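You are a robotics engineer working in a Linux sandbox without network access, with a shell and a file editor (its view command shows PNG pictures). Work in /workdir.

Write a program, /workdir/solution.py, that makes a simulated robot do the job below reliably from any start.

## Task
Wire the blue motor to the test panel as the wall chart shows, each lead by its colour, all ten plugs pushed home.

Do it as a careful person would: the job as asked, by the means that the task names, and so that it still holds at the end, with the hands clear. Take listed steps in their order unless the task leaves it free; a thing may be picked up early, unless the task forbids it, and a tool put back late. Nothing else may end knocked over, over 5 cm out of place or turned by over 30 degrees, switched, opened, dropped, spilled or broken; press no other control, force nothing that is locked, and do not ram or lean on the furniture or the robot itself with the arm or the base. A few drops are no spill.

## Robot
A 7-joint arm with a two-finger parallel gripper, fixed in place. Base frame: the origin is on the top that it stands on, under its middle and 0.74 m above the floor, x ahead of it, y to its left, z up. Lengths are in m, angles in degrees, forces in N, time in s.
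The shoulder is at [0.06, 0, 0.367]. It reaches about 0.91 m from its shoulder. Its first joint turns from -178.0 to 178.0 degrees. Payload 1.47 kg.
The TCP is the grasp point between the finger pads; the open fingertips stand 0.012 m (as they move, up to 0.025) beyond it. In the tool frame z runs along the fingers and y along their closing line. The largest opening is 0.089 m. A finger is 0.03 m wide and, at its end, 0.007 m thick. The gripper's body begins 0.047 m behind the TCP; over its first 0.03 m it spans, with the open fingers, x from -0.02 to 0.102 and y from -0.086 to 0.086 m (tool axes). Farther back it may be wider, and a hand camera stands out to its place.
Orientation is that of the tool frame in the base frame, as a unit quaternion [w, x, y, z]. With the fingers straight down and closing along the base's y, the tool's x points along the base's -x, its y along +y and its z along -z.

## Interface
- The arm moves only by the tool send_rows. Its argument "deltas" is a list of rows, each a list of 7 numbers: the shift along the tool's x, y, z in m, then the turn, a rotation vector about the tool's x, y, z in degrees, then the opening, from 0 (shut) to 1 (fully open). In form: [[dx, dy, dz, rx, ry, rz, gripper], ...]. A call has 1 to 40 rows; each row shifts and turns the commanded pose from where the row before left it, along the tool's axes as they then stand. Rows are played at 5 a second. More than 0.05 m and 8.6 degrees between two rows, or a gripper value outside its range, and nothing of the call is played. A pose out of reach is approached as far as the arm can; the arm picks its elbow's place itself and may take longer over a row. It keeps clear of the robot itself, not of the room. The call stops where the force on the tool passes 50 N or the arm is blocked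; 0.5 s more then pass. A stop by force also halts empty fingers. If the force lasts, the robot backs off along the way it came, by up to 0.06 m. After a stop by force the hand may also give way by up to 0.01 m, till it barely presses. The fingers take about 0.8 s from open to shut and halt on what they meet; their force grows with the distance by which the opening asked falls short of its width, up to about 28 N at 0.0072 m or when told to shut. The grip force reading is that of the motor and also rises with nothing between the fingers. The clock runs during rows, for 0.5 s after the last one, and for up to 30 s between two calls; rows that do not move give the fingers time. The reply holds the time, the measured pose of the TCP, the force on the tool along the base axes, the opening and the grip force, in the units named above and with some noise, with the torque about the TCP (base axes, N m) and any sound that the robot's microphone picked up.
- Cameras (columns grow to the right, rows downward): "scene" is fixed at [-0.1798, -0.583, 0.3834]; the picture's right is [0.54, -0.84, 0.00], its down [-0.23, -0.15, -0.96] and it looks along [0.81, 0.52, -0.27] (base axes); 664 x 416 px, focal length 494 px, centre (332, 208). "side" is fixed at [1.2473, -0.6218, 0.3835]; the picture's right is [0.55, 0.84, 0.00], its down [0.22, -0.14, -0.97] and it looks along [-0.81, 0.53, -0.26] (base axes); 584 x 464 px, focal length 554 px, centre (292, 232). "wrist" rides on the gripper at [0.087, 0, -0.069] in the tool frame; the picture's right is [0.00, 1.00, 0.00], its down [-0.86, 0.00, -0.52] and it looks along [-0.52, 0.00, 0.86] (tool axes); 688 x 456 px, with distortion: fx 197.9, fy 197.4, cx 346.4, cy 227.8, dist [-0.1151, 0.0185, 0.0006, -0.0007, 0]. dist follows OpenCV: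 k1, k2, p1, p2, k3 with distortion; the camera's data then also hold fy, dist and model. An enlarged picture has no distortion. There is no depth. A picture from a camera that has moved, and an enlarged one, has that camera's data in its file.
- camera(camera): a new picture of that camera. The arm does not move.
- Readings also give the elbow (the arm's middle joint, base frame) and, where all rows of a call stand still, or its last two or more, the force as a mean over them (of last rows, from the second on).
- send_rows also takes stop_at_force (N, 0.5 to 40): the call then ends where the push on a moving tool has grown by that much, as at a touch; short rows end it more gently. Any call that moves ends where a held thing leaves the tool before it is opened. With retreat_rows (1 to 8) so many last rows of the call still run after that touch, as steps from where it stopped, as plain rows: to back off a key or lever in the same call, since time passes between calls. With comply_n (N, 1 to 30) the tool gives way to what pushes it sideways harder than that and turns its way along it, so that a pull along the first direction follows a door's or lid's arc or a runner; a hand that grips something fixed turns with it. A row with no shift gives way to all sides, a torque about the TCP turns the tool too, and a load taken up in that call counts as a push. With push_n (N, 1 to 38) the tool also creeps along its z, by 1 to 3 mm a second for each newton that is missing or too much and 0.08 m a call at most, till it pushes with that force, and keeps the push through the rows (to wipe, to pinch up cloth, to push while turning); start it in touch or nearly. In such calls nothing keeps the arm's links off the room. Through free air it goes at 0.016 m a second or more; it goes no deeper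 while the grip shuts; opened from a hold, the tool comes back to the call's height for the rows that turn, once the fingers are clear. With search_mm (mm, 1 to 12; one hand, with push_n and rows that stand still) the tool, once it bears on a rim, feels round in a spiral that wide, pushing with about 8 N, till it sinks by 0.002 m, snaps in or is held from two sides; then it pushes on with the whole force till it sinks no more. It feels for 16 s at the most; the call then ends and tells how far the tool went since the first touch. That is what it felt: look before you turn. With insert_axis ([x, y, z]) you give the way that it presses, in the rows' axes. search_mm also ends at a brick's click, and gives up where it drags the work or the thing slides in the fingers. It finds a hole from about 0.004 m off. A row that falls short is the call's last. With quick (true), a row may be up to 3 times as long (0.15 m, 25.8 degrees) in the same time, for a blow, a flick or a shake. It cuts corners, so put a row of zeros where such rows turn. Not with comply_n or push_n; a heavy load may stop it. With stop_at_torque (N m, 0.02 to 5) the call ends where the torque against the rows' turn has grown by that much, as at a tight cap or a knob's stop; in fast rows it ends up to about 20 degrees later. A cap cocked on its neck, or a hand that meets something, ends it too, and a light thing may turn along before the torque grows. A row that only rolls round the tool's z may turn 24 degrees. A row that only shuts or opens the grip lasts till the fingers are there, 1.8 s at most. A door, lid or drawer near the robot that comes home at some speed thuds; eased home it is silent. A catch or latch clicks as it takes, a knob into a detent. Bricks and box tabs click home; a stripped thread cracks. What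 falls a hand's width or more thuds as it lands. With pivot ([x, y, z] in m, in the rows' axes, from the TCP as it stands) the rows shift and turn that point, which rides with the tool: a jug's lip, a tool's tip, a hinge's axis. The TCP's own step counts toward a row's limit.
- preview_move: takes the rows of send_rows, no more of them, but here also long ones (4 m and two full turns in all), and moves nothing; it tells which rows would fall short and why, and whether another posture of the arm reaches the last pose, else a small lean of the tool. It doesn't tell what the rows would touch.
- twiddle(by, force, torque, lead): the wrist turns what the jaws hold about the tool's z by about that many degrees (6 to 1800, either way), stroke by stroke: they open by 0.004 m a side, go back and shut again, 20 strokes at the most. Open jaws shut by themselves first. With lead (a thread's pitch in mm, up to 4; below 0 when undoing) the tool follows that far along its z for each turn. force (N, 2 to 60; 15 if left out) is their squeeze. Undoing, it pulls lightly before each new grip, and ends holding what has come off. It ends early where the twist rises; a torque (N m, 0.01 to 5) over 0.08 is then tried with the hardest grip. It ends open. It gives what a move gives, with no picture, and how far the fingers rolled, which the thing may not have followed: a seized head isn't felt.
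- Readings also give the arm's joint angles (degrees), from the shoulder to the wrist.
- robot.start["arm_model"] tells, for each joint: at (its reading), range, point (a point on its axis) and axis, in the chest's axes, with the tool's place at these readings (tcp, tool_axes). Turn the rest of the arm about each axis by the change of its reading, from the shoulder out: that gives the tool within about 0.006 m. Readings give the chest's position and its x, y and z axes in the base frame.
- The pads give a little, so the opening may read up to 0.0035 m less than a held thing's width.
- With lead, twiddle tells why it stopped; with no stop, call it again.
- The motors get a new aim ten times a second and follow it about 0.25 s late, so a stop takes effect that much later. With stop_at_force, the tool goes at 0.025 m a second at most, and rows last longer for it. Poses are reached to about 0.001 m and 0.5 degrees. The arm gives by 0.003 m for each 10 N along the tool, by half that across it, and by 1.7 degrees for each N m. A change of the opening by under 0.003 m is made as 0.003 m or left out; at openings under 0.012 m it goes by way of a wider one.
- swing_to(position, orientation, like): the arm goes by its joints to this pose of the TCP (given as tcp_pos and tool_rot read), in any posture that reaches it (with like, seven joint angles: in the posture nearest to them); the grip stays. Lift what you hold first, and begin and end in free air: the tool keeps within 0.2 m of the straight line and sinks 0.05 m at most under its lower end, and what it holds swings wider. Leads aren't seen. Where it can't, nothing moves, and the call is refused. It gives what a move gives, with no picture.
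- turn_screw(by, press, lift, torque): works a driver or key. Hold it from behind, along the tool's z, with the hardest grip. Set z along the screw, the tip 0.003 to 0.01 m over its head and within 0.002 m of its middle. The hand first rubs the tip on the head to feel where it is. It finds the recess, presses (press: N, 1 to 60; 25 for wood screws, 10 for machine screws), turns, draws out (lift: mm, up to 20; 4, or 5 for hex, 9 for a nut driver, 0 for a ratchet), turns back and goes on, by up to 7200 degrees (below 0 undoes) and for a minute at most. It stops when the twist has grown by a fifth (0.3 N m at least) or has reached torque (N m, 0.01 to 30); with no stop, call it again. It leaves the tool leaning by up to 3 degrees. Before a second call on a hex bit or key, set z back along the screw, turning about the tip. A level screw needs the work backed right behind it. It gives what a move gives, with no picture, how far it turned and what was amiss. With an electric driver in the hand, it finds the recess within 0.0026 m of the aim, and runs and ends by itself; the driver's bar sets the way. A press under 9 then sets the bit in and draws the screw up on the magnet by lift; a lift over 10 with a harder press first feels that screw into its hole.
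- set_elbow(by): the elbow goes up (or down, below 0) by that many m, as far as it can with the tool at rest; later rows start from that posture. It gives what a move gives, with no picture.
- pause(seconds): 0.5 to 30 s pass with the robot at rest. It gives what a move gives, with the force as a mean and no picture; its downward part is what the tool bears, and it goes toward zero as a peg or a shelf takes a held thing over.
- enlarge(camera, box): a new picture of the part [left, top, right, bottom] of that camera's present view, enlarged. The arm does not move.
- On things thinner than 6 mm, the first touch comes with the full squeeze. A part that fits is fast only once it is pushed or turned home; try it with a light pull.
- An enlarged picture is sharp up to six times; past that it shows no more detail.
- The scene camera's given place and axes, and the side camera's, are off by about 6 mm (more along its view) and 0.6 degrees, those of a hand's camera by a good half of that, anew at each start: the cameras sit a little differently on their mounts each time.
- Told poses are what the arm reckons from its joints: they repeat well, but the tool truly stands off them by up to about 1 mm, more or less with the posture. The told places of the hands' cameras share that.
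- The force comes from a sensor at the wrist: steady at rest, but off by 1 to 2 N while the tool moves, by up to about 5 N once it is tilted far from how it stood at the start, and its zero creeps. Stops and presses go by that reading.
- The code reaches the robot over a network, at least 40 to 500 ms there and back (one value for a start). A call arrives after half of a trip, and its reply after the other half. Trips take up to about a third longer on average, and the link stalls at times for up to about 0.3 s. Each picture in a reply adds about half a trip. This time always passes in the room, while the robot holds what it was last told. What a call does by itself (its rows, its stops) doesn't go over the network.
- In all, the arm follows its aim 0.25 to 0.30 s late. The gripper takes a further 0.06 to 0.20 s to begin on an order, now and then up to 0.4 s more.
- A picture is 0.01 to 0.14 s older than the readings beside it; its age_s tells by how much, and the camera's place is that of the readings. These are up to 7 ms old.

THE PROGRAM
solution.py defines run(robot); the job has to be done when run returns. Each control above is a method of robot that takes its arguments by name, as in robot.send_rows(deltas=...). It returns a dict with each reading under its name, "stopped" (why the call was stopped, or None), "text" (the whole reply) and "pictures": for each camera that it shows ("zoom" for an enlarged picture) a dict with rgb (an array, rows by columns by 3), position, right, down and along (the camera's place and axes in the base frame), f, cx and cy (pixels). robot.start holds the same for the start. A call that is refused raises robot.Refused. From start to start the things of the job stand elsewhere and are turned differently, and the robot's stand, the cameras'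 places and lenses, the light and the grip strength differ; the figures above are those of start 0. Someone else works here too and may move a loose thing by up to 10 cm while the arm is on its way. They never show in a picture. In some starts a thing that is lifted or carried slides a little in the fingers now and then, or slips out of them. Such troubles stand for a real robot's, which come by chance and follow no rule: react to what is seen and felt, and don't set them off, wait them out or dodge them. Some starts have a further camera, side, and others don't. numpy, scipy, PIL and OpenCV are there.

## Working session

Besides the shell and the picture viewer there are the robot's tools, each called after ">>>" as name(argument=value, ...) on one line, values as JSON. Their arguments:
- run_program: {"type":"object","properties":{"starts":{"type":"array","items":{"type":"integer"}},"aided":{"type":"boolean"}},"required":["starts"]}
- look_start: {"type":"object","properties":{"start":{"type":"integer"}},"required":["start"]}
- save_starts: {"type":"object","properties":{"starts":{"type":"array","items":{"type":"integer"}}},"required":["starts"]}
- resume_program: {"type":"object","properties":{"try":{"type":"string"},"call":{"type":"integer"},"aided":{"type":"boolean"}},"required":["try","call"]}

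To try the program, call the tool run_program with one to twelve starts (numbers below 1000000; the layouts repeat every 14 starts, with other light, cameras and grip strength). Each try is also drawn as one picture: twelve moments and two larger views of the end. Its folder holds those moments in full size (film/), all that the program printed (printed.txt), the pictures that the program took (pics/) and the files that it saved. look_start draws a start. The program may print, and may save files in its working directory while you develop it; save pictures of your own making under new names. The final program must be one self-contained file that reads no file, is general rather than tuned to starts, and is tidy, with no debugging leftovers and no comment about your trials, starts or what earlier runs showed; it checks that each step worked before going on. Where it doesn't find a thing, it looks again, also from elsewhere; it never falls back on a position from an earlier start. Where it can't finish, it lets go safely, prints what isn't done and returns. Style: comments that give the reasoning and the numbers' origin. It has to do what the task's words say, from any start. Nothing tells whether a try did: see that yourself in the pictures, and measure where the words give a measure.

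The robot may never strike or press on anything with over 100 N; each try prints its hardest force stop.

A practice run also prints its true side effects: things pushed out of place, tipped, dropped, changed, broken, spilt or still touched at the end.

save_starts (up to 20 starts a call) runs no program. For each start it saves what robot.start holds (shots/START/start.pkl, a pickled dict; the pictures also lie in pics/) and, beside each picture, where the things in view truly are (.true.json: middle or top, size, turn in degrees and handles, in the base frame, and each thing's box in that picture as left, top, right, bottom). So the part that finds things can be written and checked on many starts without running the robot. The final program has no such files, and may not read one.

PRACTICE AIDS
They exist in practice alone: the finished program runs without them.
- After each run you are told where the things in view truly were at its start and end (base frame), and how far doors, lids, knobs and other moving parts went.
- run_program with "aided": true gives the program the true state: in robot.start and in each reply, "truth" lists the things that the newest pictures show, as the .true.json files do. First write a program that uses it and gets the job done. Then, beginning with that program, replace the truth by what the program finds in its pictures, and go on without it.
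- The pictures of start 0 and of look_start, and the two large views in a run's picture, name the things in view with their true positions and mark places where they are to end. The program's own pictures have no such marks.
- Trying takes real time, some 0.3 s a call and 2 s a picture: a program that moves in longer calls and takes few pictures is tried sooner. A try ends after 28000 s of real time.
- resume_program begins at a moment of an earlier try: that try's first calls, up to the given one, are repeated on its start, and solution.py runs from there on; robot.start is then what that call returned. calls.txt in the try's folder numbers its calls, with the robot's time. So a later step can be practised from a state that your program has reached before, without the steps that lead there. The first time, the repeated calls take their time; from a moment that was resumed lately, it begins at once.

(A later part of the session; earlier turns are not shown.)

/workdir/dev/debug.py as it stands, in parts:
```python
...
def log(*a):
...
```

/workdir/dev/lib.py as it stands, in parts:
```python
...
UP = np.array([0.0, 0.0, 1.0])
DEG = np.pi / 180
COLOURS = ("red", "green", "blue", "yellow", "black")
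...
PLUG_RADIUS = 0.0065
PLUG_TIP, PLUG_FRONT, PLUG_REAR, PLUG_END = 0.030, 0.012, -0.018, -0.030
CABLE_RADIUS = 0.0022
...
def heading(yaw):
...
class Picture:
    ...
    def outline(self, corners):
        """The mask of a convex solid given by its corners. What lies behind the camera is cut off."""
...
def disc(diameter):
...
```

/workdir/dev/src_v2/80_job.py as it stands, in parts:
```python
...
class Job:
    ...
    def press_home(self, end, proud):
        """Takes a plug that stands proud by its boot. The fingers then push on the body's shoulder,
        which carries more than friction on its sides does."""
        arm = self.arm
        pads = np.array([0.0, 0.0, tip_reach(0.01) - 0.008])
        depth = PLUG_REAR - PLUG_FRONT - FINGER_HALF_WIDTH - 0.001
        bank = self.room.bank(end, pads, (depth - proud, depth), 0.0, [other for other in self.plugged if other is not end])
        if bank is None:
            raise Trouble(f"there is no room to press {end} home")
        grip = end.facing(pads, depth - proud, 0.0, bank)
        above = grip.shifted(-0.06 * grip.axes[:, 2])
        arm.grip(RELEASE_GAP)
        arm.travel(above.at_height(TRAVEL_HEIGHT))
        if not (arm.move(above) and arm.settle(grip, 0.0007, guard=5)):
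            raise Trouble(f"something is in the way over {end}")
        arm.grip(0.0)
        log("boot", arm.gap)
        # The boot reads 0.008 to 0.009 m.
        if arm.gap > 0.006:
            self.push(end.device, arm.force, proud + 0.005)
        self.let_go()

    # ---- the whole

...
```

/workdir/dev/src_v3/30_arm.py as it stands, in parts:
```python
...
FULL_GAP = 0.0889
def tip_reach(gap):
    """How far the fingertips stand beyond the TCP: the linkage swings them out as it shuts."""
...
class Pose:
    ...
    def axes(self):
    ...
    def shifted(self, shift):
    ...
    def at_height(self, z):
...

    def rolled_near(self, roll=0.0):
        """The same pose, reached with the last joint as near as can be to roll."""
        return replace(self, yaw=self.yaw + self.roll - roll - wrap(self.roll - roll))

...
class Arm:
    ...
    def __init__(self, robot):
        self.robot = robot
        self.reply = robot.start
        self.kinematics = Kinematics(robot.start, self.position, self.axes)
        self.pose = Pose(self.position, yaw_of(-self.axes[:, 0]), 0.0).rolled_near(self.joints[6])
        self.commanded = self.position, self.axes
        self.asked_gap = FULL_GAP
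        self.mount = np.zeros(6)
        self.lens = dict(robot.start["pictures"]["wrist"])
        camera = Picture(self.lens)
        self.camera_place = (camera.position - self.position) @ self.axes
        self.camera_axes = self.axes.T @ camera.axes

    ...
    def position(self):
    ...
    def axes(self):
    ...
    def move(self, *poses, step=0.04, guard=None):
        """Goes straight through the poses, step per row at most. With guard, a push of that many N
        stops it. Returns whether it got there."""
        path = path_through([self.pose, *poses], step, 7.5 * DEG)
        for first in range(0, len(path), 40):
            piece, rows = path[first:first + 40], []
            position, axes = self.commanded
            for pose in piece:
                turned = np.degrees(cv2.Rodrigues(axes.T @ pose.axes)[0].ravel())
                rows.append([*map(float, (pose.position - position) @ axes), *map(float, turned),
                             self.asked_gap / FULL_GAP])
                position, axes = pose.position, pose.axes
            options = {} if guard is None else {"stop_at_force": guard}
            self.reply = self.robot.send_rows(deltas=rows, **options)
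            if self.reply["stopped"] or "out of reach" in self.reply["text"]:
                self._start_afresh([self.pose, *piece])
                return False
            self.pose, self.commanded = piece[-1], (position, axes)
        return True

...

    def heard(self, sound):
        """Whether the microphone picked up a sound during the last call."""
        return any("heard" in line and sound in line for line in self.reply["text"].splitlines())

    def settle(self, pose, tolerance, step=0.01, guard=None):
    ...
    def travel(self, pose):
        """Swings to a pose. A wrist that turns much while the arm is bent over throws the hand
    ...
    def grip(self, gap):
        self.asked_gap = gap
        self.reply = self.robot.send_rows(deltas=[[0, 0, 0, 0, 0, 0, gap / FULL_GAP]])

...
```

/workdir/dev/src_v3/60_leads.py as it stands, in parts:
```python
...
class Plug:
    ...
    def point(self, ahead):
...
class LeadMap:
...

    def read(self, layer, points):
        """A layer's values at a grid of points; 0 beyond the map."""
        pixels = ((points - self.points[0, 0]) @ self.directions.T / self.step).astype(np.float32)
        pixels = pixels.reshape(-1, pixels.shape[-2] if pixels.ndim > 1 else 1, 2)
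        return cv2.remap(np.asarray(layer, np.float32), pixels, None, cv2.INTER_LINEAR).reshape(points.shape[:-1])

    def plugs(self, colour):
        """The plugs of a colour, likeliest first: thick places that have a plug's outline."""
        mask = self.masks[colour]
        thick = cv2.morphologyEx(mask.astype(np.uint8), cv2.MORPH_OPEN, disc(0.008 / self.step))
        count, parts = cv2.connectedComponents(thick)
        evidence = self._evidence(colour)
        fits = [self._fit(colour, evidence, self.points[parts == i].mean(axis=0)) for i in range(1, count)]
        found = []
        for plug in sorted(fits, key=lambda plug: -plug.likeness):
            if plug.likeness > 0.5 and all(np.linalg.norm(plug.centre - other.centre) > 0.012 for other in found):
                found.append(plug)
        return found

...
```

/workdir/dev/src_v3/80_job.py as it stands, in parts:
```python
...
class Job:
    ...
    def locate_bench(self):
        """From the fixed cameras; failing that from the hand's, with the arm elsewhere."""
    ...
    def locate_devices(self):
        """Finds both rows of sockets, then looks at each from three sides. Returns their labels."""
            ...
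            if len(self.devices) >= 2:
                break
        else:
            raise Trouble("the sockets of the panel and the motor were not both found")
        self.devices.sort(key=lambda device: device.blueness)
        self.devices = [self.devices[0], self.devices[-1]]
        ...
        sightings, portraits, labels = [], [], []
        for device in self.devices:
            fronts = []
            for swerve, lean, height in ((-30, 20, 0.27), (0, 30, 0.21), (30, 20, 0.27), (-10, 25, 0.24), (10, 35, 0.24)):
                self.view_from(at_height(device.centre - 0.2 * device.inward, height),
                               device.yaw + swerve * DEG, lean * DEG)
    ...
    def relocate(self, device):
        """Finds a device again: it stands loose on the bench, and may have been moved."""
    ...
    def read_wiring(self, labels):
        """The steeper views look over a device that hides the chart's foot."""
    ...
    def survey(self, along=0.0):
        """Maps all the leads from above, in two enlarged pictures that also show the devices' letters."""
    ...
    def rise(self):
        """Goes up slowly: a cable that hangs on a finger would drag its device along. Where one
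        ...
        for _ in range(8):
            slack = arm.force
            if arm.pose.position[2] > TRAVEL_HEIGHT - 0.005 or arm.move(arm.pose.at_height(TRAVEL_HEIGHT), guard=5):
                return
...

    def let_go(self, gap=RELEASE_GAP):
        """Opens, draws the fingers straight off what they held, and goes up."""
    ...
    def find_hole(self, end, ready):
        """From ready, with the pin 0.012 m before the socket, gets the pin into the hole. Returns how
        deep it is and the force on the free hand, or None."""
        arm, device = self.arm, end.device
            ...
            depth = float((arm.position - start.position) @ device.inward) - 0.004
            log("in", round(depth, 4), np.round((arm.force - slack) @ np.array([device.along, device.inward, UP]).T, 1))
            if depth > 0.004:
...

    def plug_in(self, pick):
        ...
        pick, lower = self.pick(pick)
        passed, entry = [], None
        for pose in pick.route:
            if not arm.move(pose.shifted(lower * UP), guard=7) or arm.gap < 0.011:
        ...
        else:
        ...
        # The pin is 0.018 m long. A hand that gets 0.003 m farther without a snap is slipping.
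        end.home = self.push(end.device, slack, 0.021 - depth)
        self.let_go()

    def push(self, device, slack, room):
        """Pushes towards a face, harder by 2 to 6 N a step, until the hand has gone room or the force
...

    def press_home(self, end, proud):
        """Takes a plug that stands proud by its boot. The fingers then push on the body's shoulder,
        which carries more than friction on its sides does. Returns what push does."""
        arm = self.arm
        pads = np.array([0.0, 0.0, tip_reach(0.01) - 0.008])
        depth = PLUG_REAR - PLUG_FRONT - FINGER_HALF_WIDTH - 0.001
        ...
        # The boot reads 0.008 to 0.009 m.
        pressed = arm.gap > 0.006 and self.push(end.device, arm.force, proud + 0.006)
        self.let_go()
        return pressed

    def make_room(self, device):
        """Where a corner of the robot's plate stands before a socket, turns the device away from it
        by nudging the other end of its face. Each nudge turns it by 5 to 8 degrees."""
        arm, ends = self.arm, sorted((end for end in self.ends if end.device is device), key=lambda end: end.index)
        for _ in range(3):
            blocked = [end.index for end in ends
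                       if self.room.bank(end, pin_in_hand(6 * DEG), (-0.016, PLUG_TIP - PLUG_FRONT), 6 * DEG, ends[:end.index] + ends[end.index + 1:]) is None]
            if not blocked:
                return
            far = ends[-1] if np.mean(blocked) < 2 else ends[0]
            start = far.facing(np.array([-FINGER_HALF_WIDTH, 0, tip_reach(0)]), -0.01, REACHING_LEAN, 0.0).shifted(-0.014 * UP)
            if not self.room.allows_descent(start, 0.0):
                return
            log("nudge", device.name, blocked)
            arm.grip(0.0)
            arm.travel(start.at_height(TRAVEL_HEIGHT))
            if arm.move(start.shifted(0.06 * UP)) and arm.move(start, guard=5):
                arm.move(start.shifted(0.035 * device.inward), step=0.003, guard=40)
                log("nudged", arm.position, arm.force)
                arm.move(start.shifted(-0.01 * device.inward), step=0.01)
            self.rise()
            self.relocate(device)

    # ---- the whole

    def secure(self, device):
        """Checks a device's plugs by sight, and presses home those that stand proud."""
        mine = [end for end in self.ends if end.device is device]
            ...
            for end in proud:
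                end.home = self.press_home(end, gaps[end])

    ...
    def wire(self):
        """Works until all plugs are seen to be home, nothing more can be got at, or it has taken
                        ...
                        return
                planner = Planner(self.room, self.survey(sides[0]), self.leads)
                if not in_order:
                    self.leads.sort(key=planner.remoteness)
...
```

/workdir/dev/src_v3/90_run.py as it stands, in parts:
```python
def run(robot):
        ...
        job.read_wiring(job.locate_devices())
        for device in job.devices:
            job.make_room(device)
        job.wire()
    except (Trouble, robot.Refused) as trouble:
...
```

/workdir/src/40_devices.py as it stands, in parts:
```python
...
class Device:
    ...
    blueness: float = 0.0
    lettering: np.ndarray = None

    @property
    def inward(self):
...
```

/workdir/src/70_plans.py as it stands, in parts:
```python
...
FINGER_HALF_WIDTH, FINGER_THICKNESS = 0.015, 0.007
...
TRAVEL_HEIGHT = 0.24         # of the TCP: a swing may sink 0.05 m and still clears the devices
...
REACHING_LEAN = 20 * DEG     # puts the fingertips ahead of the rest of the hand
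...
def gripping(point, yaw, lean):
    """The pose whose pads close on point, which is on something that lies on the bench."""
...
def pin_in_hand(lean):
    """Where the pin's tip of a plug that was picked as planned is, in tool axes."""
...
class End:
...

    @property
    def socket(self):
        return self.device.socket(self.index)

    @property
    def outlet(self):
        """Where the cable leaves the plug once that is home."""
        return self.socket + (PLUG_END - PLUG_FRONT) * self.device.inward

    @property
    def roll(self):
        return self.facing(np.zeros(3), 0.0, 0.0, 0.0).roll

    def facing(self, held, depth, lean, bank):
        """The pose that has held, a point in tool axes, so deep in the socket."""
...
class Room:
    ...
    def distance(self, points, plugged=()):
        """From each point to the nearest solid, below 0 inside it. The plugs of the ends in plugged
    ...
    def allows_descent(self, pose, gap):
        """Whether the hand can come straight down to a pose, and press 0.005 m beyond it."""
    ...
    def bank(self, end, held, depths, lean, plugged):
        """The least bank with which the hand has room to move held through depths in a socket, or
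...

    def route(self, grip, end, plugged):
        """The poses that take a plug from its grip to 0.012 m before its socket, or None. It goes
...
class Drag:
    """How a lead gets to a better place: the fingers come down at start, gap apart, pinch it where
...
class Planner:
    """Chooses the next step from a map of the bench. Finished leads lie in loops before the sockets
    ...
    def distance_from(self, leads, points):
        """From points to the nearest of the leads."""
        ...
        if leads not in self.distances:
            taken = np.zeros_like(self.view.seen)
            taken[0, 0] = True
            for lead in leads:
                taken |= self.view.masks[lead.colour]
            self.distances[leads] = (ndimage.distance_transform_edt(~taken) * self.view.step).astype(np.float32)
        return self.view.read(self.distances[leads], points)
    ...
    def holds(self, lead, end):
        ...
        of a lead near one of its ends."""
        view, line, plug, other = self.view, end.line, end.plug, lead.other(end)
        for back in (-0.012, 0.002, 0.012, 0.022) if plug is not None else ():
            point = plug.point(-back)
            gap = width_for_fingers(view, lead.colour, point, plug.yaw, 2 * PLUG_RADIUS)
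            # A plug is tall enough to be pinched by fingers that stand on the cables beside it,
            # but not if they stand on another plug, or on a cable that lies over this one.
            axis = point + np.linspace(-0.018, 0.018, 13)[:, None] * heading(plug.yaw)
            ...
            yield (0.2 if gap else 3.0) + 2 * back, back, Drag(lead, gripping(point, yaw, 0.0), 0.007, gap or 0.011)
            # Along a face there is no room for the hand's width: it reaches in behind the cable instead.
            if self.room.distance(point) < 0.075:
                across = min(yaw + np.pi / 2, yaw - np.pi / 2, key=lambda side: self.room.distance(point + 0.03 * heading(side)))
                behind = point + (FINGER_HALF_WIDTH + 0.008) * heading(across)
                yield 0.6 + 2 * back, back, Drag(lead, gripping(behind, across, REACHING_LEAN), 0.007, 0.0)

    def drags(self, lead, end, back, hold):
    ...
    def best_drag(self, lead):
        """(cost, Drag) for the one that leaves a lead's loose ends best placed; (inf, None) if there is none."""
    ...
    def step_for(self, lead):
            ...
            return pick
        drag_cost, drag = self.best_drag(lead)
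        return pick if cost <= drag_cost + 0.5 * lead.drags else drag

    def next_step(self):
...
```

```bash
cd /workdir && sed -n 1,32p <(grep -v "letters\|ring\|\] in " runs/015_start21/log.txt) | cut -c1-130; sed -n 98,105p runs/015_start21/trace.txt | cut -c1-200;  python dev/replay.py 3 620 015_start21:98,120,208 015_start25:78,122,154 015_start27:95,110,125 015_start23:215,227,254
```

```text
[19 t19] order ['green', 'blue', 'yellow', 'black', 'red']
[19 t19] yellow Drag plug [ 0.197 -0.299] [-0.04   0.069] -13 
[36 t56] green Drag RAKE [ 0.516 -0.512] [-0.048 -0.013] 0 
[48 t83] green Drag cable [ 0.353 -0.336] [-0.013 -0.048] 0 
[64 t117] the green plug at the panel Pick
[74 t133] picked roll 17 lean 6 bank 0 skew 0 gap 0.0129 lower -0.0002
[91 t159] push 3 2.5:5 4.8:6 6.0:9 6.6:13 7.1:17 7.3:24 7.8:28 12.5:23* 12.5:29 12.7:34
[97 t171] the green plug at the motor Pick
[104 t183] TROUBLE the fingers came down on something
[109 t196] the green plug at the motor Pick
[115 t209] TROUBLE the fingers came down on something
[120 t221] green Drag plug [ 0.467 -0.521] [-0.026 -0.015] -1 
[126 t232] TROUBLE the fingers came down on something
[131 t245] green Drag plug [ 0.467 -0.52 ] [-0.026 -0.015] 1 
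[137 t256] TROUBLE the fingers came down on something
[142 t268] green Drag cable [ 0.445 -0.49 ] [-0.043 -0.025] -8 
[148 t280] TROUBLE the fingers came down on something
[153 t294] green Drag cable [ 0.433 -0.474] [-0.077 -0.021] 0 
[159 t305] TROUBLE the fingers came down on something
[164 t318] green Drag plug [ 0.488 -0.547] [-0.026 -0.015] 1 
[170 t329] TROUBLE the fingers came down on something
[175 t341] green Drag plug [ 0.468 -0.52 ] [-0.026 -0.015] 2 
[181 t352] TROUBLE the fingers came down on something
[186 t365] green Drag cable [ 0.421 -0.458] [-0.077 -0.021] 0 
[192 t376] TROUBLE the fingers came down on something
[197 t390] green Drag cable [ 0.445 -0.49 ] [-0.043 -0.025] -8 
[203 t401] TROUBLE the fingers came down on something
[208 t414] the blue plug at the panel Pick
[217 t430] picked roll -10 lean 12 bank 0 skew 0 gap 0.0129 lower -0.0002
[235 t461] push 3 2.2:4 4.7:4 5.8:8 6.6:11 7.3:14 10.7:12* 11.3:16 11.4:20
[241 t473] blue Drag plug [ 0.433 -0.494] [ 0.   -0.11] -7 
[250 t487] snagged [ 0.4319 -0.4942  0.0312] [-0.9 -0.5  0.3]
98 send_rows {} 1 t 173.4 [0.3462, -0.3598, 0.3253] F [0.0, 0.3, 0.3] gap 0.0207 J [-45.9, -1.9, -3.8, 119.5, -4.6, 62.2, 87.4]   []
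99 swing_to {'position': [0.47281348082874564, -0.5272816268198113, 0.24], 'orientation': [np.float64(0.04723766394725934), np.float64(0.429921096312349), np.float64(0.9013483225866262), np.float64(-0
100 send_rows {} 4 t 177.6 [0.4726, -0.5268, 0.1073] F [-0.1, 0.2, 0.3] gap 0.0207 J [-30.3, 55.7, -30.4, 79.0, 33.7, 48.2, 160.9]   []
101 enlarge {'camera': 'wrist', 'box': [291, 150, 406, 253]} 0 t None None F None gap None J None   []
102 send_rows {} 1 t 179.6 [0.4728, -0.5266, 0.1076] F [-0.1, 0.0, 0.3] gap 0.018 J [-30.3, 55.6, -30.4, 79.1, 33.7, 48.2, 160.9]   []
103 send_rows {} 2 t 180.8 [0.4737, -0.5285, 0.0533] F [0.3, 0.1, 0.6] gap 0.018 J [-31.8, 62.1, -28.4, 76.4, 36.0, 44.2, 161.2]   []
104 send_rows {'stop_at_force': 4} 1 t 182.8 [0.4739, -0.529, 0.0333] F [0.1, -1.1, 2.7] gap 0.018 J [-32.4, 64.7, -27.7, 75.0, 36.6, 42.9, 161.0] STOP stopped in row 1: the force on the tool changed 
105 send_rows {} 1 t 184.3 [0.473, -0.5283, 0.0335] F [1.2, -0.9, 2.9] gap 0.0207 J [-32.3, 64.4, -27.7, 75.5, 36.7, 42.6, 160.8]   []
015_start21 97 gbykr the green plug at the motor 0.9
015_start21 120 gbykr ('drag', 'green', 0.013, 0.02, 0.016, -1) 1.5
015_start21 208 gbykr the blue plug at the panel 2.8
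015_start25 78 ygbkr ('drag', 'yellow', 0.013, 0.02, 0.016, -9) 1.4
015_start25 122 ygbkr ('drag', 'yellow', 0.007, 0.011, 0.016, 0) 1.4
015_start25 154 ygbkr ('drag', 'yellow', 0.013, 0.02, 0.016, -14) 1.3
015_start27 94 gbykr the green plug at the motor 1.0
015_start27 108 gbykr the green plug at the motor 0.9
015_start27 122 gbykr ('drag', 'green', 0.013, 0.024, 0.016, 0) 1.5
015_start23 215 gbykr ('drag', 'blue', 0.007, 0.018, 0.016, 38) 1.3
015_start23 226 gbykr ('drag', 'blue', 0.007, 0.016, 0.016, 36) 1.3
015_start23 254 gbykr ('drag', 'blue', 0.013, 0.02, 0.016, 34) 1.3
```

View /workdir/v/a.png

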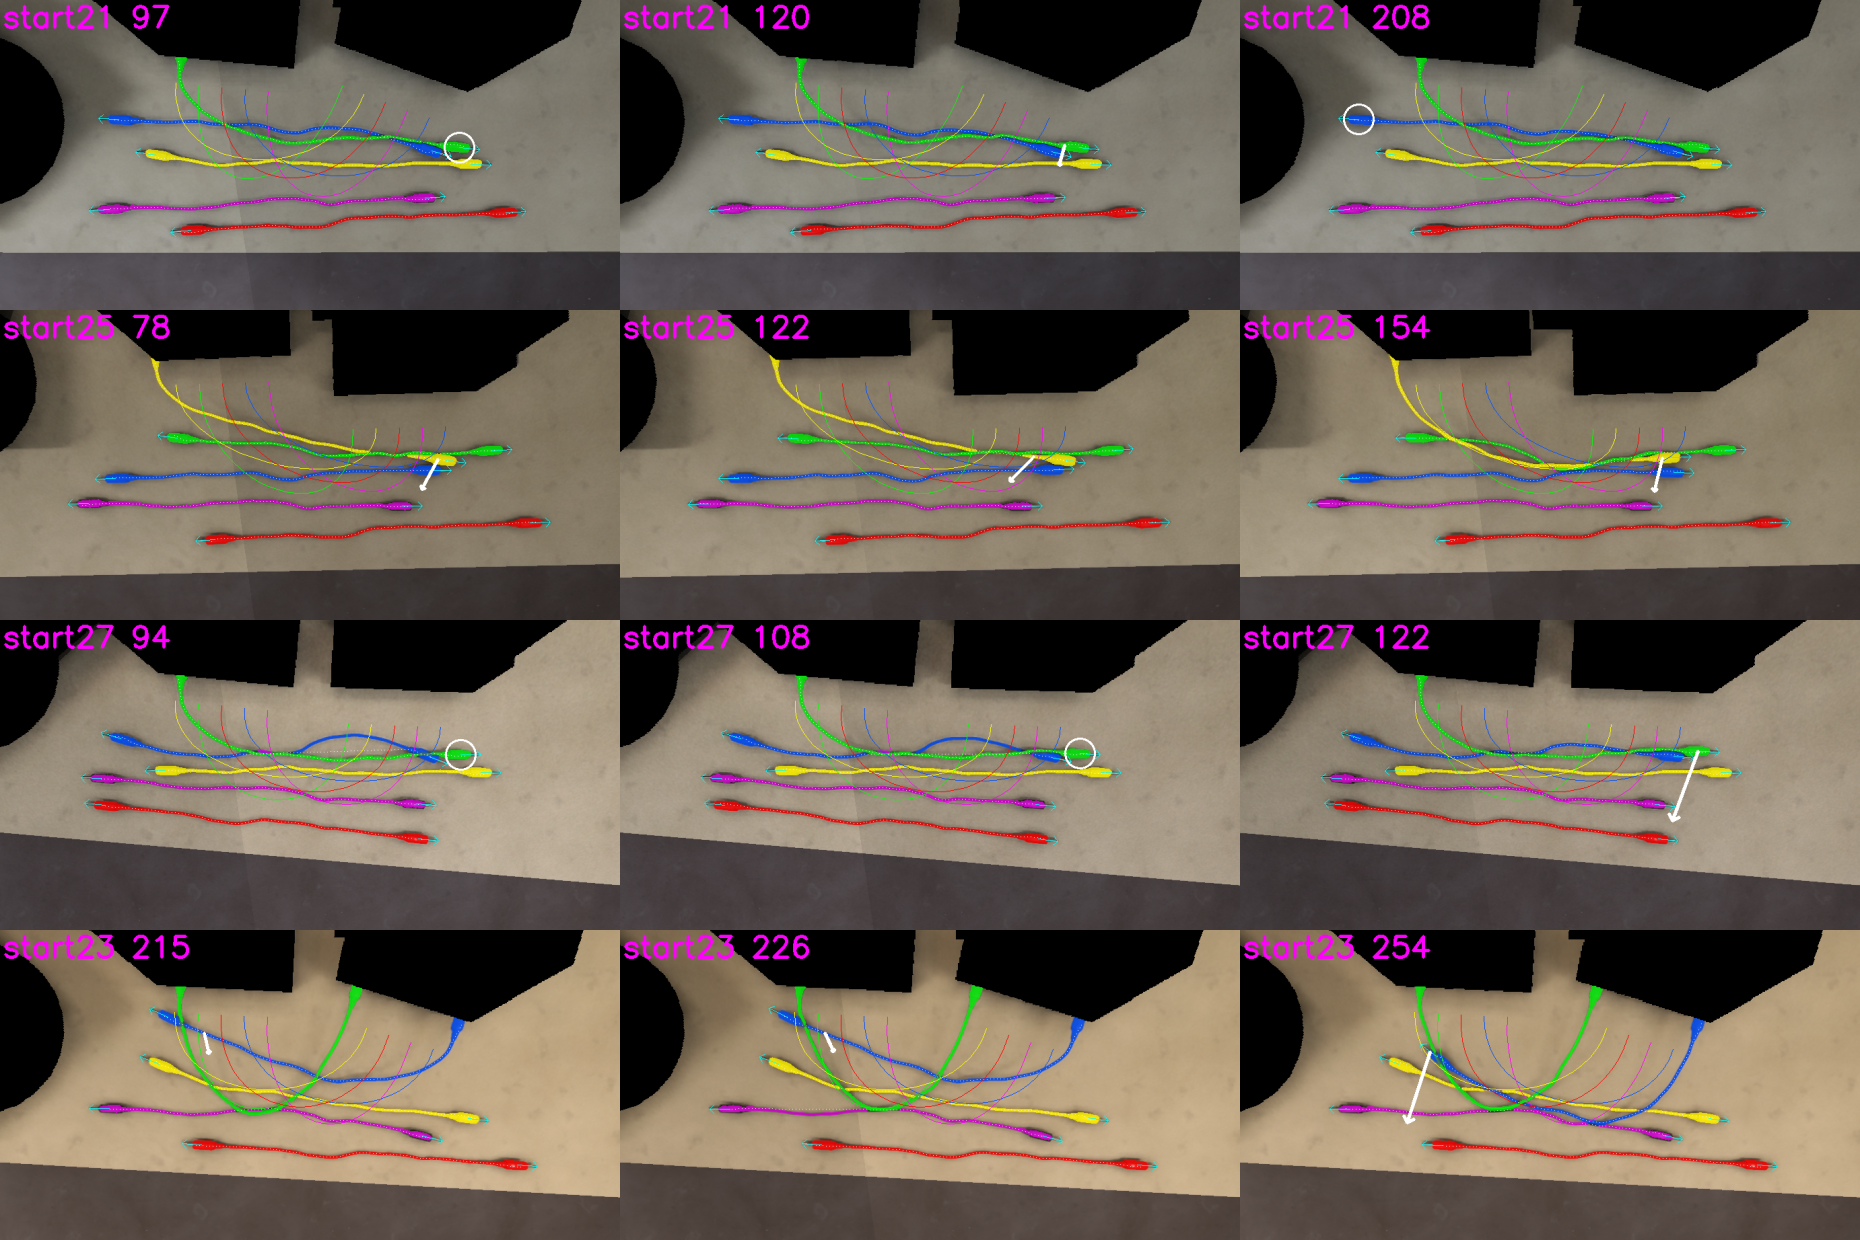

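```bash
cd /workdir && grep -n "occupied\|\.thick\|\.masks\|\.plugs(" src/*.py | cut -c1-170; cat src/10_picture.py | sed -n 1,110p
```

```text
src/60_leads.py:73:        self.masks = {colour: self._tidy((scores[i] > 1) & (best == i) & near_top) for i, colour in enumerate(COLOURS[:4])}
src/60_leads.py:74:        coloured = np.any(list(self.masks.values()), axis=0)
src/60_leads.py:80:        self.thick = cv2.morphologyEx((coloured | grey).astype(np.uint8), cv2.MORPH_OPEN, disc(0.008 / step))
src/60_leads.py:81:        black = grey | (line & ~coloured & (cv2.dilate(self.thick, disc(0.012 / step)) == 0))
src/60_leads.py:82:        self.masks["black"] = self._tidy(black & (self.inside > 0.002))
src/60_leads.py:83:        self.occupied = coloured | self.masks["black"]
src/60_leads.py:126:        mask = self.masks[colour]
src/60_leads.py:148:        mask = self.masks[colour]
src/60_leads.py:184:        mine = self.read(self.masks[colour], points) > 0.5
src/60_leads.py:185:        taken = (self.read(self.occupied, points) > 0.5) & ~(mine & (np.abs(aside) < own)[:, None])
src/60_leads.py:192:        pixels = self.points[self.masks[colour]]
src/70_plans.py:296:        plugs = [plug for plug in view.plugs(lead.colour) if not any(self.is_in_socket(plug, end) for end in fast)]
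src/70_plans.py:334:                taken |= self.view.masks[lead.colour]
src/70_plans.py:399:            blocked = self.distance_from(self.others(lead), axis).min() < 0.001 or view.read(view.thick, tips).max() > 0.5
src/80_job.py:222:        offsets = (view.points[view.masks[colour]] - point) @ view.directions.T
src/80_job.py:228:        gap = width_for_fingers(view, colour, point + shift, pinch.yaw, drag.thickness) or min(drag.gap, 1.55 * drag.thickness)
src/80_job.py:231:        self.touch_down(pinch, gap, 0.006 if drag.thickness > 0.01 else 0.002)
src/80_job.py:233:        self.shut_on(0.0008, 1.5 * drag.thickness - 0.0043)
src/80_job.py:240:        self.let_go(drag.thickness + 0.009)
src/80_job.py:250:            plugs = [plug for plug in view.plugs(end.colour) if abs(wrap(plug.yaw - pick.plug.yaw)) < 1.0]
src/80_job.py:393:            log(step.lead.colour, "Drag", "RAKE" if not step.gap else "plug" if step.thickness > 0.01 else "cable", np.round(step.start.position[:2], 3)
# ------------------------------------------------------------------------------------- pictures

class Picture:
    """A picture and its camera. mount corrects the told camera: a shift and a turn in its axes."""

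    def __init__(self, data, mount=None):
        self.data = data
        self.rgb = data["rgb"]
        self.height, self.width = self.rgb.shape[:2]
        self.focal = np.array([data["f"], data.get("fy", data["f"])], float)
        self.centre = np.array([data["cx"], data["cy"]], float)
        self.dist = np.array(data["dist"], float) if data.get("dist") is not None else None
        self.position = np.array(data["position"], float)
        self.axes = np.column_stack([data["right"], data["down"], data["along"]]).astype(float)
        if mount is not None:
            self.position = self.position + self.axes @ mount[:3]
            self.axes = self.axes @ turn(mount[3:])
        self.hidden = np.zeros((self.height, self.width), np.uint8)   # where the hand is in the way

    def project(self, points):
        """Pixels of points; those behind the camera land far outside the picture."""
        local = (np.asarray(points, float) - self.position) @ self.axes
        depth = local[..., 2:]
        xy = np.where(depth > 1e-3, local[..., :2] / np.maximum(depth, 1e-3), 20.0)
        if self.dist is not None:
            k1, k2, p1, p2, k3 = self.dist
            x, y = xy[..., 0], xy[..., 1]
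            r2 = x * x + y * y
            k = 1 + r2 * (k1 + r2 * (k2 + r2 * k3))
            xy = np.stack([x * k + 2 * p1 * x * y + p2 * (r2 + 2 * x * x),
                           y * k + p1 * (r2 + 2 * y * y) + 2 * p2 * x * y], -1)
        return xy * self.focal + self.centre

    def rays(self, pixels):
        xy = (np.asarray(pixels, float).reshape(-1, 2) - self.centre) / self.focal
        if self.dist is not None:
            xy = cv2.undistortPointsIter(xy[:, None], np.eye(3), self.dist, None, None,
                                         (cv2.TERM_CRITERIA_COUNT, 30, 0))[:, 0]
        return np.column_stack([xy, np.ones(len(xy))]) @ self.axes.T

    def on_plane(self, pixels, point, normal):
        """Where the pixels' rays meet a plane; NaN where they run away from it."""
        rays = self.rays(pixels)
        reach = (np.asarray(point) - self.position) @ normal / (rays @ normal + 1e-12)
        return self.position + rays * np.where(reach > 0, reach, np.nan)[:, None]

    def at_level(self, pixels, z):
        return self.on_plane(pixels, z * UP, UP)

    def sample(self, points):
        """The colours seen at a grid of points, and which of them are in view."""
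        pixels = np.clip(self.project(points), -1e4, 1e4).astype(np.float32)
        colours = cv2.remap(self.rgb.astype(np.float32), pixels, None, cv2.INTER_LINEAR)
        seen = cv2.remap(1 - self.hidden, pixels, None, cv2.INTER_NEAREST) > 0
        seen &= (pixels[..., 0] > 1) & (pixels[..., 0] < self.width - 2)
        seen &= (pixels[..., 1] > 1) & (pixels[..., 1] < self.height - 2)
        return colours, seen

    def outline(self, corners):
        """The mask of a convex solid given by its corners. What lies behind the camera is cut off."""
        depth = (corners - self.position) @ self.axes[:, 2] - 0.02
        cuts = [corners[i] + (corners[j] - corners[i]) * depth[i] / (depth[i] - depth[j])
                for i in np.flatnonzero(depth > 0) for j in np.flatnonzero(depth <= 0)]
        mask = np.zeros((self.height, self.width), np.uint8)
        if np.any(depth > 0):
            pixels = self.project(np.array([*corners[depth > 0], *cuts])).astype(np.float32)
            frame = np.array([(0, 0), (self.width, 0), (self.width, self.height), (0, self.height)], np.float32)
            area, part = cv2.intersectConvexConvex(cv2.convexHull(pixels), frame)
            if area > 0:
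                cv2.fillConvexPoly(mask, np.round(part).astype(np.int32), 1)
        return mask


def grid(origin, first, second, first_range, second_range, step):
    """Points of a plane: the columns run along first, the rows along second."""
    a = np.arange(first_range[0], first_range[1] + step / 2, step)
    b = np.arange(second_range[0], second_range[1] + step / 2, step)
    return origin + a[None, :, None] * first + b[:, None, None] * second


def box_corners(ranges):
    return np.array(list(itertools.product(*ranges)), float)


def disc(diameter):
    size = int(diameter) // 2 * 2 + 1
    return cv2.getStructuringElement(cv2.MORPH_ELLIPSE, (size, size))


def largest_part(mask):
    count, labels, stats, _ = cv2.connectedComponentsWithStats(mask.astype(np.uint8))
    return labels == 1 + np.argmax(stats[1:, cv2.CC_STAT_AREA]) if count > 1 else labels > 0


def parts_over(mask, area):
    _, labels, stats, _ = cv2.connectedComponentsWithStats(mask)
    return (mask > 0) & (stats[:, cv2.CC_STAT_AREA] > area)[labels]


def log_colour(rgb, floor=10):
    """In logarithms a colour cast or a shadow is a constant to subtract; the floor keeps the
    grain of dark pixels from passing for colour."""
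    return np.log(np.asarray(rgb, np.float32) + floor)


def warmth(logs):
    """Yellow against blue: the bench top has more of it than anything else of its size."""
    return (logs[..., 0] + logs[..., 1]) / 2 - logs[..., 2]
```

```bash
cd /workdir && python - <<'E'
def edit(p,*pairs):
    s=open(p).read()
    for a,b in pairs:
        assert s.count(a)==1,(p,a,s.count(a))
        s=s.replace(a,b)
    open(p,'w').write(s)

edit('src/60_leads.py',
('''        self.occupied = coloured | self.masks["black"]
''',''),
('''    def plugs(self, colour):
        """The plugs of a colour, likeliest first: thick places that have a plug's outline."""
        mask = self.masks[colour]
        thick = cv2.morphologyEx(mask.astype(np.uint8), cv2.MORPH_OPEN, disc(0.008 / self.step))
''','''    @functools.cached_property
    def plugs(self):
        """The plugs of each colour, likeliest first."""
        return {colour: self._find_plugs(colour) for colour in COLOURS}

    @functools.cached_property
    def pins(self):
        """Where the pins of each colour's plugs are. They mirror the bench, so they are drawn in."""
        pins = {colour: np.zeros(self.seen.shape, np.uint8) for colour in COLOURS}
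        for plug in itertools.chain(*self.plugs.values()):
            ends = [self.pixels(plug.point(ahead)).round().astype(int).tolist() for ahead in (PLUG_FRONT, PLUG_TIP - 0.002)]
            cv2.line(pins[plug.colour], *ends, 1, round(0.004 / self.step))
        return {colour: mask > 0 for colour, mask in pins.items()}

    def covered_by(self, colours):
        covered = np.zeros_like(self.seen)
        for colour in colours:
            covered |= self.masks[colour] | self.pins[colour]
        return covered

    def _find_plugs(self, colour):
        """Plugs are thick places that have a plug's outline."""
        thick = cv2.morphologyEx(self.masks[colour].astype(np.uint8), cv2.MORPH_OPEN, disc(0.008 / self.step))
'''),
('''    def read(self, layer, points):
        """A layer's values at a grid of points; 0 beyond the map."""
        pixels = ((points - self.points[0, 0]) @ self.directions.T / self.step).astype(np.float32)
''','''    def pixels(self, points):
        return (points - self.points[0, 0]) @ self.directions.T / self.step

    def read(self, layer, points):
        """A layer's values at a grid of points; 0 beyond the map."""
        pixels = self.pixels(points).astype(np.float32)
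'''),
('''        mine = self.read(self.masks[colour], points) > 0.5
        taken = (self.read(self.occupied, points) > 0.5) & ~(mine & (np.abs(aside) < own)[:, None])
''','''        mine = self.read(self.covered_by([colour]), points) > 0.5
        taken = (self.read(self.covered_by(COLOURS), points) > 0.5) & ~(mine & (np.abs(aside) < own)[:, None])
'''))

edit('src/70_plans.py',
('view.plugs(lead.colour) if','view.plugs[lead.colour] if'),
('''            taken = np.zeros_like(self.view.seen)
            taken[0, 0] = True
            for lead in leads:
                taken |= self.view.masks[lead.colour]
''','''            taken = self.view.covered_by(lead.colour for lead in leads)
            taken[0, 0] = True
'''),
('''        view, line, plug, other = self.view, end.line, end.plug, lead.other(end)
        for back in (-0.012, 0.002, 0.012, 0.022) if plug is not None else ():
''','''        view, line, plug, other = self.view, end.line, end.plug, lead.other(end)
        tall = np.any([view.thick, *view.pins.values()], axis=0)
        if plug is not None:
            yield from self.rakes(lead, plug.centre, plug.yaw, PLUG_RADIUS, 0.0)
        for back in (-0.012, 0.002, 0.012, 0.022) if plug is not None else ():
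'''),
('view.read(view.thick, tips)','view.read(tall, tips)'),
('''            # Along a face there is no room for the hand's width: it reaches in behind the cable instead.
            if self.room.distance(point) < 0.075:
                across = min(yaw + np.pi / 2, yaw - np.pi / 2, key=lambda side: self.room.distance(point + 0.03 * heading(side)))
                behind = point + (FINGER_HALF_WIDTH + 0.008) * heading(across)
                yield 0.6 + 2 * back, back, Drag(lead, gripping(behind, across, REACHING_LEAN), 0.007, 0.0)
''','''            yield from self.rakes(lead, point, yaw, CABLE_RADIUS, back)

    def rakes(self, lead, point, yaw, radius, back):
        """Along a face there is no room for the hand's width: it reaches in behind the lead instead."""
        if self.room.distance(point) < 0.075:
            across = min(yaw + np.pi / 2, yaw - np.pi / 2, key=lambda side: self.room.distance(point + 0.03 * heading(side)))
            behind = point + (FINGER_HALF_WIDTH + radius + 0.006) * heading(across)
            yield 0.6 + 2 * back, back, Drag(lead, gripping(behind, across, REACHING_LEAN), 2 * radius, 0.0)
'''),
('''        drag_cost, drag = self.best_drag(lead)
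        return pick if cost <= drag_cost + 0.5 * lead.drags else drag
''','''        # Where two drags have not freed a plug, the leads that hem it in take turns with it.
        bodies = np.array([end.plug.point(ahead) for end in lead.loose if end.plug for ahead in (-0.03, -0.012, 0.005)])
        for other in self.others(lead) if pick is None and len(bodies) else ():
            if len(other.loose) == 2 and other.drags < lead.drags - 1 and self.distance_from([other], bodies).min() < 0.018:
                if (drag := self.best_drag(other)[1]) is not None:
                    return drag
        drag_cost, drag = self.best_drag(lead)
        return pick if cost <= drag_cost + 0.5 * lead.drags else drag
'''))

edit('src/30_arm.py',
('''    def rolled_near(self, roll=0.0):''','''    def turned(self, swing):
        """Turned by a small rotation vector, less its part about a held plug's pin."""
        return replace(self, yaw=self.yaw + swing @ UP, lean=self.lean + swing @ heading(self.yaw - np.pi / 2))

    def rolled_near(self, roll=0.0):'''),
('''        self.reply = robot.start
''','''        self.reply = robot.start
        self.snaps = 0
'''),
('''    @property
    def gap(self):
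        return float(self.reply["finger_gap"])
''','''    @property
    def load(self):
        """The force on the tool, and the torque about the TCP."""
        return np.array([self.reply["force"], self.reply["torque"]], float)

    @property
    def gap(self):
        return float(self.reply["finger_gap"])

    def _send(self, rows, **options):
        """Plays rows, and counts the snaps that the microphone picks up."""
        self.reply = self.robot.send_rows(deltas=rows, **options)
        self.snaps += any("heard" in line and "snap" in line for line in self.reply["text"].splitlines())
'''),
('''            options = {} if guard is None else {"stop_at_force": guard}
            self.reply = self.robot.send_rows(deltas=rows, **options)
''','''            self._send(rows, **({} if guard is None else {"stop_at_force": guard}))
'''),
('''    def heard(self, sound):
        """Whether the microphone picked up a sound during the last call."""
        return any("heard" in line and sound in line for line in self.reply["text"].splitlines())
''','''    def relax(self, preload):
        """Takes the strain out of the arm, but for a shift of preload."""
        swing = cv2.Rodrigues(self.axes @ self.pose.axes.T)[0].ravel()
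        self.move(replace(self.pose.turned(swing), position=self.position + preload))
'''),
('''        self.reply = self.robot.send_rows(deltas=[[0, 0, 0, 0, 0, 0, gap / FULL_GAP]])''','''        self._send([[0, 0, 0, 0, 0, 0, gap / FULL_GAP]])'''))

s=open('src/80_job.py').read()
a=s.index('    def push(self, device'); b=s.index('    def press_home')
s=s[:a]+'''    def push(self, end, slack, room):
        """Pushes a plug in, harder by 2 to 6 N a step, until the hand has gone room or the force is
        more than the 35 N that plugs take at most. slack is the load on the free hand. A plug snaps
        0.001 m short of the face, so two more steps follow that."""
        arm, inward = self.arm, end.device.inward
        start, snaps, steps_since_snap = arm.position, arm.snaps, 0
        trace = []
        for _ in range(40):
            # The arm gives unevenly, and would bear on the pin sideways with up to half of the push,
            # which jams it. So each step yields to the side force and to the torque about the socket,
            # by about as much as the arm itself gives: 0.00025 m per N and 1.2 degrees per N m.
            (force, torque), lever = arm.load - slack, arm.position - end.socket
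            swing = 1.2 * DEG * (torque + np.cross(lever, force))
            aside = 0.00025 * force + np.cross(swing, lever)
            free = arm.move(arm.pose.turned(swing).shifted(aside + (0.0025 - aside @ inward) * inward), step=0.002)
            pushing, gone = (slack[0] - arm.force) @ inward, (arm.position - start) @ inward
            steps_since_snap += arm.snaps > snaps
            _f, _t = arm.load - slack
            _m = np.array([end.device.along, inward, UP]).T
            log("      step", f"{gone * 1000:.1f}", np.round(-_f @ _m, 1), np.round((_t + np.cross(arm.position - end.socket, _f)) @ _m, 2), round((arm.pose.yaw - end.device.yaw) / DEG % 360, 1), round(arm.pose.lean / DEG, 1), steps_since_snap)
            trace.append(f"{gone * 1000:.1f}:{pushing:.0f}" + "*" * (steps_since_snap == 1))
            if not free or pushing > (30 if steps_since_snap else 38) or gone > room or steps_since_snap > 2:
                break
        log("push", steps_since_snap, " ".join(trace))
        # It lets go with a few N still on, which does not draw the plug back.
        arm.relax(0.002 * inward)

'''+s[b:]
a=s.index('    def make_room'); b=s.index('    # ---- the whole')
s=s[:a]+'''    def make_room(self, device):
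        """Where something like the corner of the robot's plate stands before a socket, turns the
        device away from it by nudging the other end of its face. A nudge turns it by 7 degrees and
        moves it 0.01 m, so it gets two at most."""
        arm, ends = self.arm, sorted((end for end in self.ends if end.device is device), key=lambda end: end.index)
        while device.nudges < 2:
            blocked = [end.index for end in ends if not end.inserted and not self.room.is_open(end, ends)]
            if not blocked:
                return
            far, side = (ends[-1], 1) if np.mean(blocked) < 2 else (ends[0], -1)
            start = far.facing(np.array([-FINGER_HALF_WIDTH, 0, tip_reach(0)]), -0.007, REACHING_LEAN, 0.0)
            start = start.shifted(side * 0.02 * device.along - 0.024 * UP)
            if not self.room.allows_descent(start, 0.0):
                return
            log("nudge", device.name, blocked)
            device.nudges += 1
            arm.grip(0.0)
            arm.travel(start.at_height(TRAVEL_HEIGHT))
            if arm.move(start.shifted(0.06 * UP)) and arm.move(start, guard=5):
                # A push that rises takes weight off that corner, and needs 28 N where a level one needs 50.
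                arm.move(start.shifted(0.042 * (device.inward + 0.85 * UP)), step=0.003, guard=38)
                log("nudged", arm.position, arm.force)
                arm.move(start.at_height(arm.position[2]), step=0.005)
            self.rise()
            self.relocate(device)

'''+s[b:]
open('src/80_job.py','w').write(s)
edit('src/80_job.py',
('view.plugs(end.colour) if','view.plugs[end.colour] if'),
('''deep it is and the force on the free hand, or None."""''','''deep it is and the load on the free hand, or None."""'''),
('''            slack = arm.force
            arm.move(arm.pose.shifted(0.014''','''            slack = arm.load
            arm.move(arm.pose.shifted(0.014'''),
('np.round((arm.force - slack) @ np.array([device.along','np.round((arm.force - slack[0]) @ np.array([device.along'),
('''        passed, entry = [], None
''','''        passed, entry, snaps = [], None, arm.snaps
'''),
('''        end.home = self.push(end.device, slack, 0.021 - depth)
        self.let_go()
''','''        self.push(end, slack, 0.021 - depth)
        end.home = arm.snaps > snaps
        self.let_go()
'''),
('''which carries more than friction on its sides does. Returns what push does."""
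        arm = self.arm
''','''which carries more than friction on its sides does."""
        arm, snaps = self.arm, self.arm.snaps
'''),
('''        pressed = arm.gap > 0.006 and self.push(end.device, arm.force, proud + 0.006)
        self.let_go()
        return pressed
''','''        if arm.gap > 0.006:
            self.push(end, arm.load, proud + 0.006)
        end.home = arm.snaps > snaps
        self.let_go()
'''),
('''                end.home = self.press_home(end, gaps[end])''','''                self.press_home(end, gaps[end])'''),
('''                planner = Planner(self.room, self.survey(sides[0]), self.leads)
''','''                for device in self.devices:
                    self.make_room(device)
                planner = Planner(self.room, self.survey(sides[0]), self.leads)
'''))
edit('src/90_run.py',('''        for device in job.devices:
            job.make_room(device)
''',''))
edit('src/40_devices.py',('''    lettering: np.ndarray = None
''','''    lettering: np.ndarray = None
    nudges: int = 0
'''))
edit('src/70_plans.py',('''    def route(self, grip, end, plugged):''','''    def is_open(self, end, row):
        """Whether the hand can put a plug into a socket when the rest of its row is in."""
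        depths, others = (-0.016, PLUG_TIP - PLUG_FRONT), [other for other in row if other is not end]
        return self.bank(end, pin_in_hand(6 * DEG), depths, 6 * DEG, others) is not None

    def route(self, grip, end, plugged):'''))
E
grep -n "occupied\|plugs(" dev/common.py dev/close.py dev/maps.py
cat > dev/e41.py <<'E'
def run(robot):
    job = Job(robot); arm=job.arm
    job.locate_bench(); job.read_wiring(job.locate_devices())
    job.leads=[l for l in job.leads if l.colour=='red']
    job.wire()
E
dev/build.sh dev/debug.py dev/e41.py && python dev/replay.py 3 620 015_start21:98,120,142 015_start25:78,100,154 015_start27:95,110,125 015_start19:64,95 015_start26:297
```

```text
dev/close.py:13:            v,p=close_map(job,run,int(n),colour); plugs=v.plugs(colour)
015_start21 97 gbykr ('drag', 'green', 0.013, 0.0, 0.0, 0) 1.5
015_start21 120 gbykr ('drag', 'green', 0.013, 0.02, 0.016, -1) 1.5
015_start21 142 gbykr ('drag', 'blue', 0.013, 0.02, 0.016, 20) 2.6
015_start25 78 ygbkr ('drag', 'yellow', 0.013, 0.02, 0.016, -9) 1.4
015_start25 100 ygbkr ('drag', 'blue', 0.007, 0.018, 0.016, -8) 2.9
015_start25 154 ygbkr ('drag', 'green', 0.013, 0.024, 0.016, 18) 2.4
015_start27 94 gbykr ('drag', 'green', 0.013, 0.024, 0.016, 1) 1.5
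015_start27 108 gbykr ('drag', 'green', 0.013, 0.022, 0.016, 0) 1.4
015_start27 122 gbykr ('drag', 'green', 0.013, 0.024, 0.016, 0) 1.5
015_start19 64 gbykr the green plug at the motor 2.1
015_start19 95 gbykr ('drag', 'green', 0.007, 0.018, 0.016, 0) 1.2
015_start26 297 gbkyr the black plug at the panel 0.9
```

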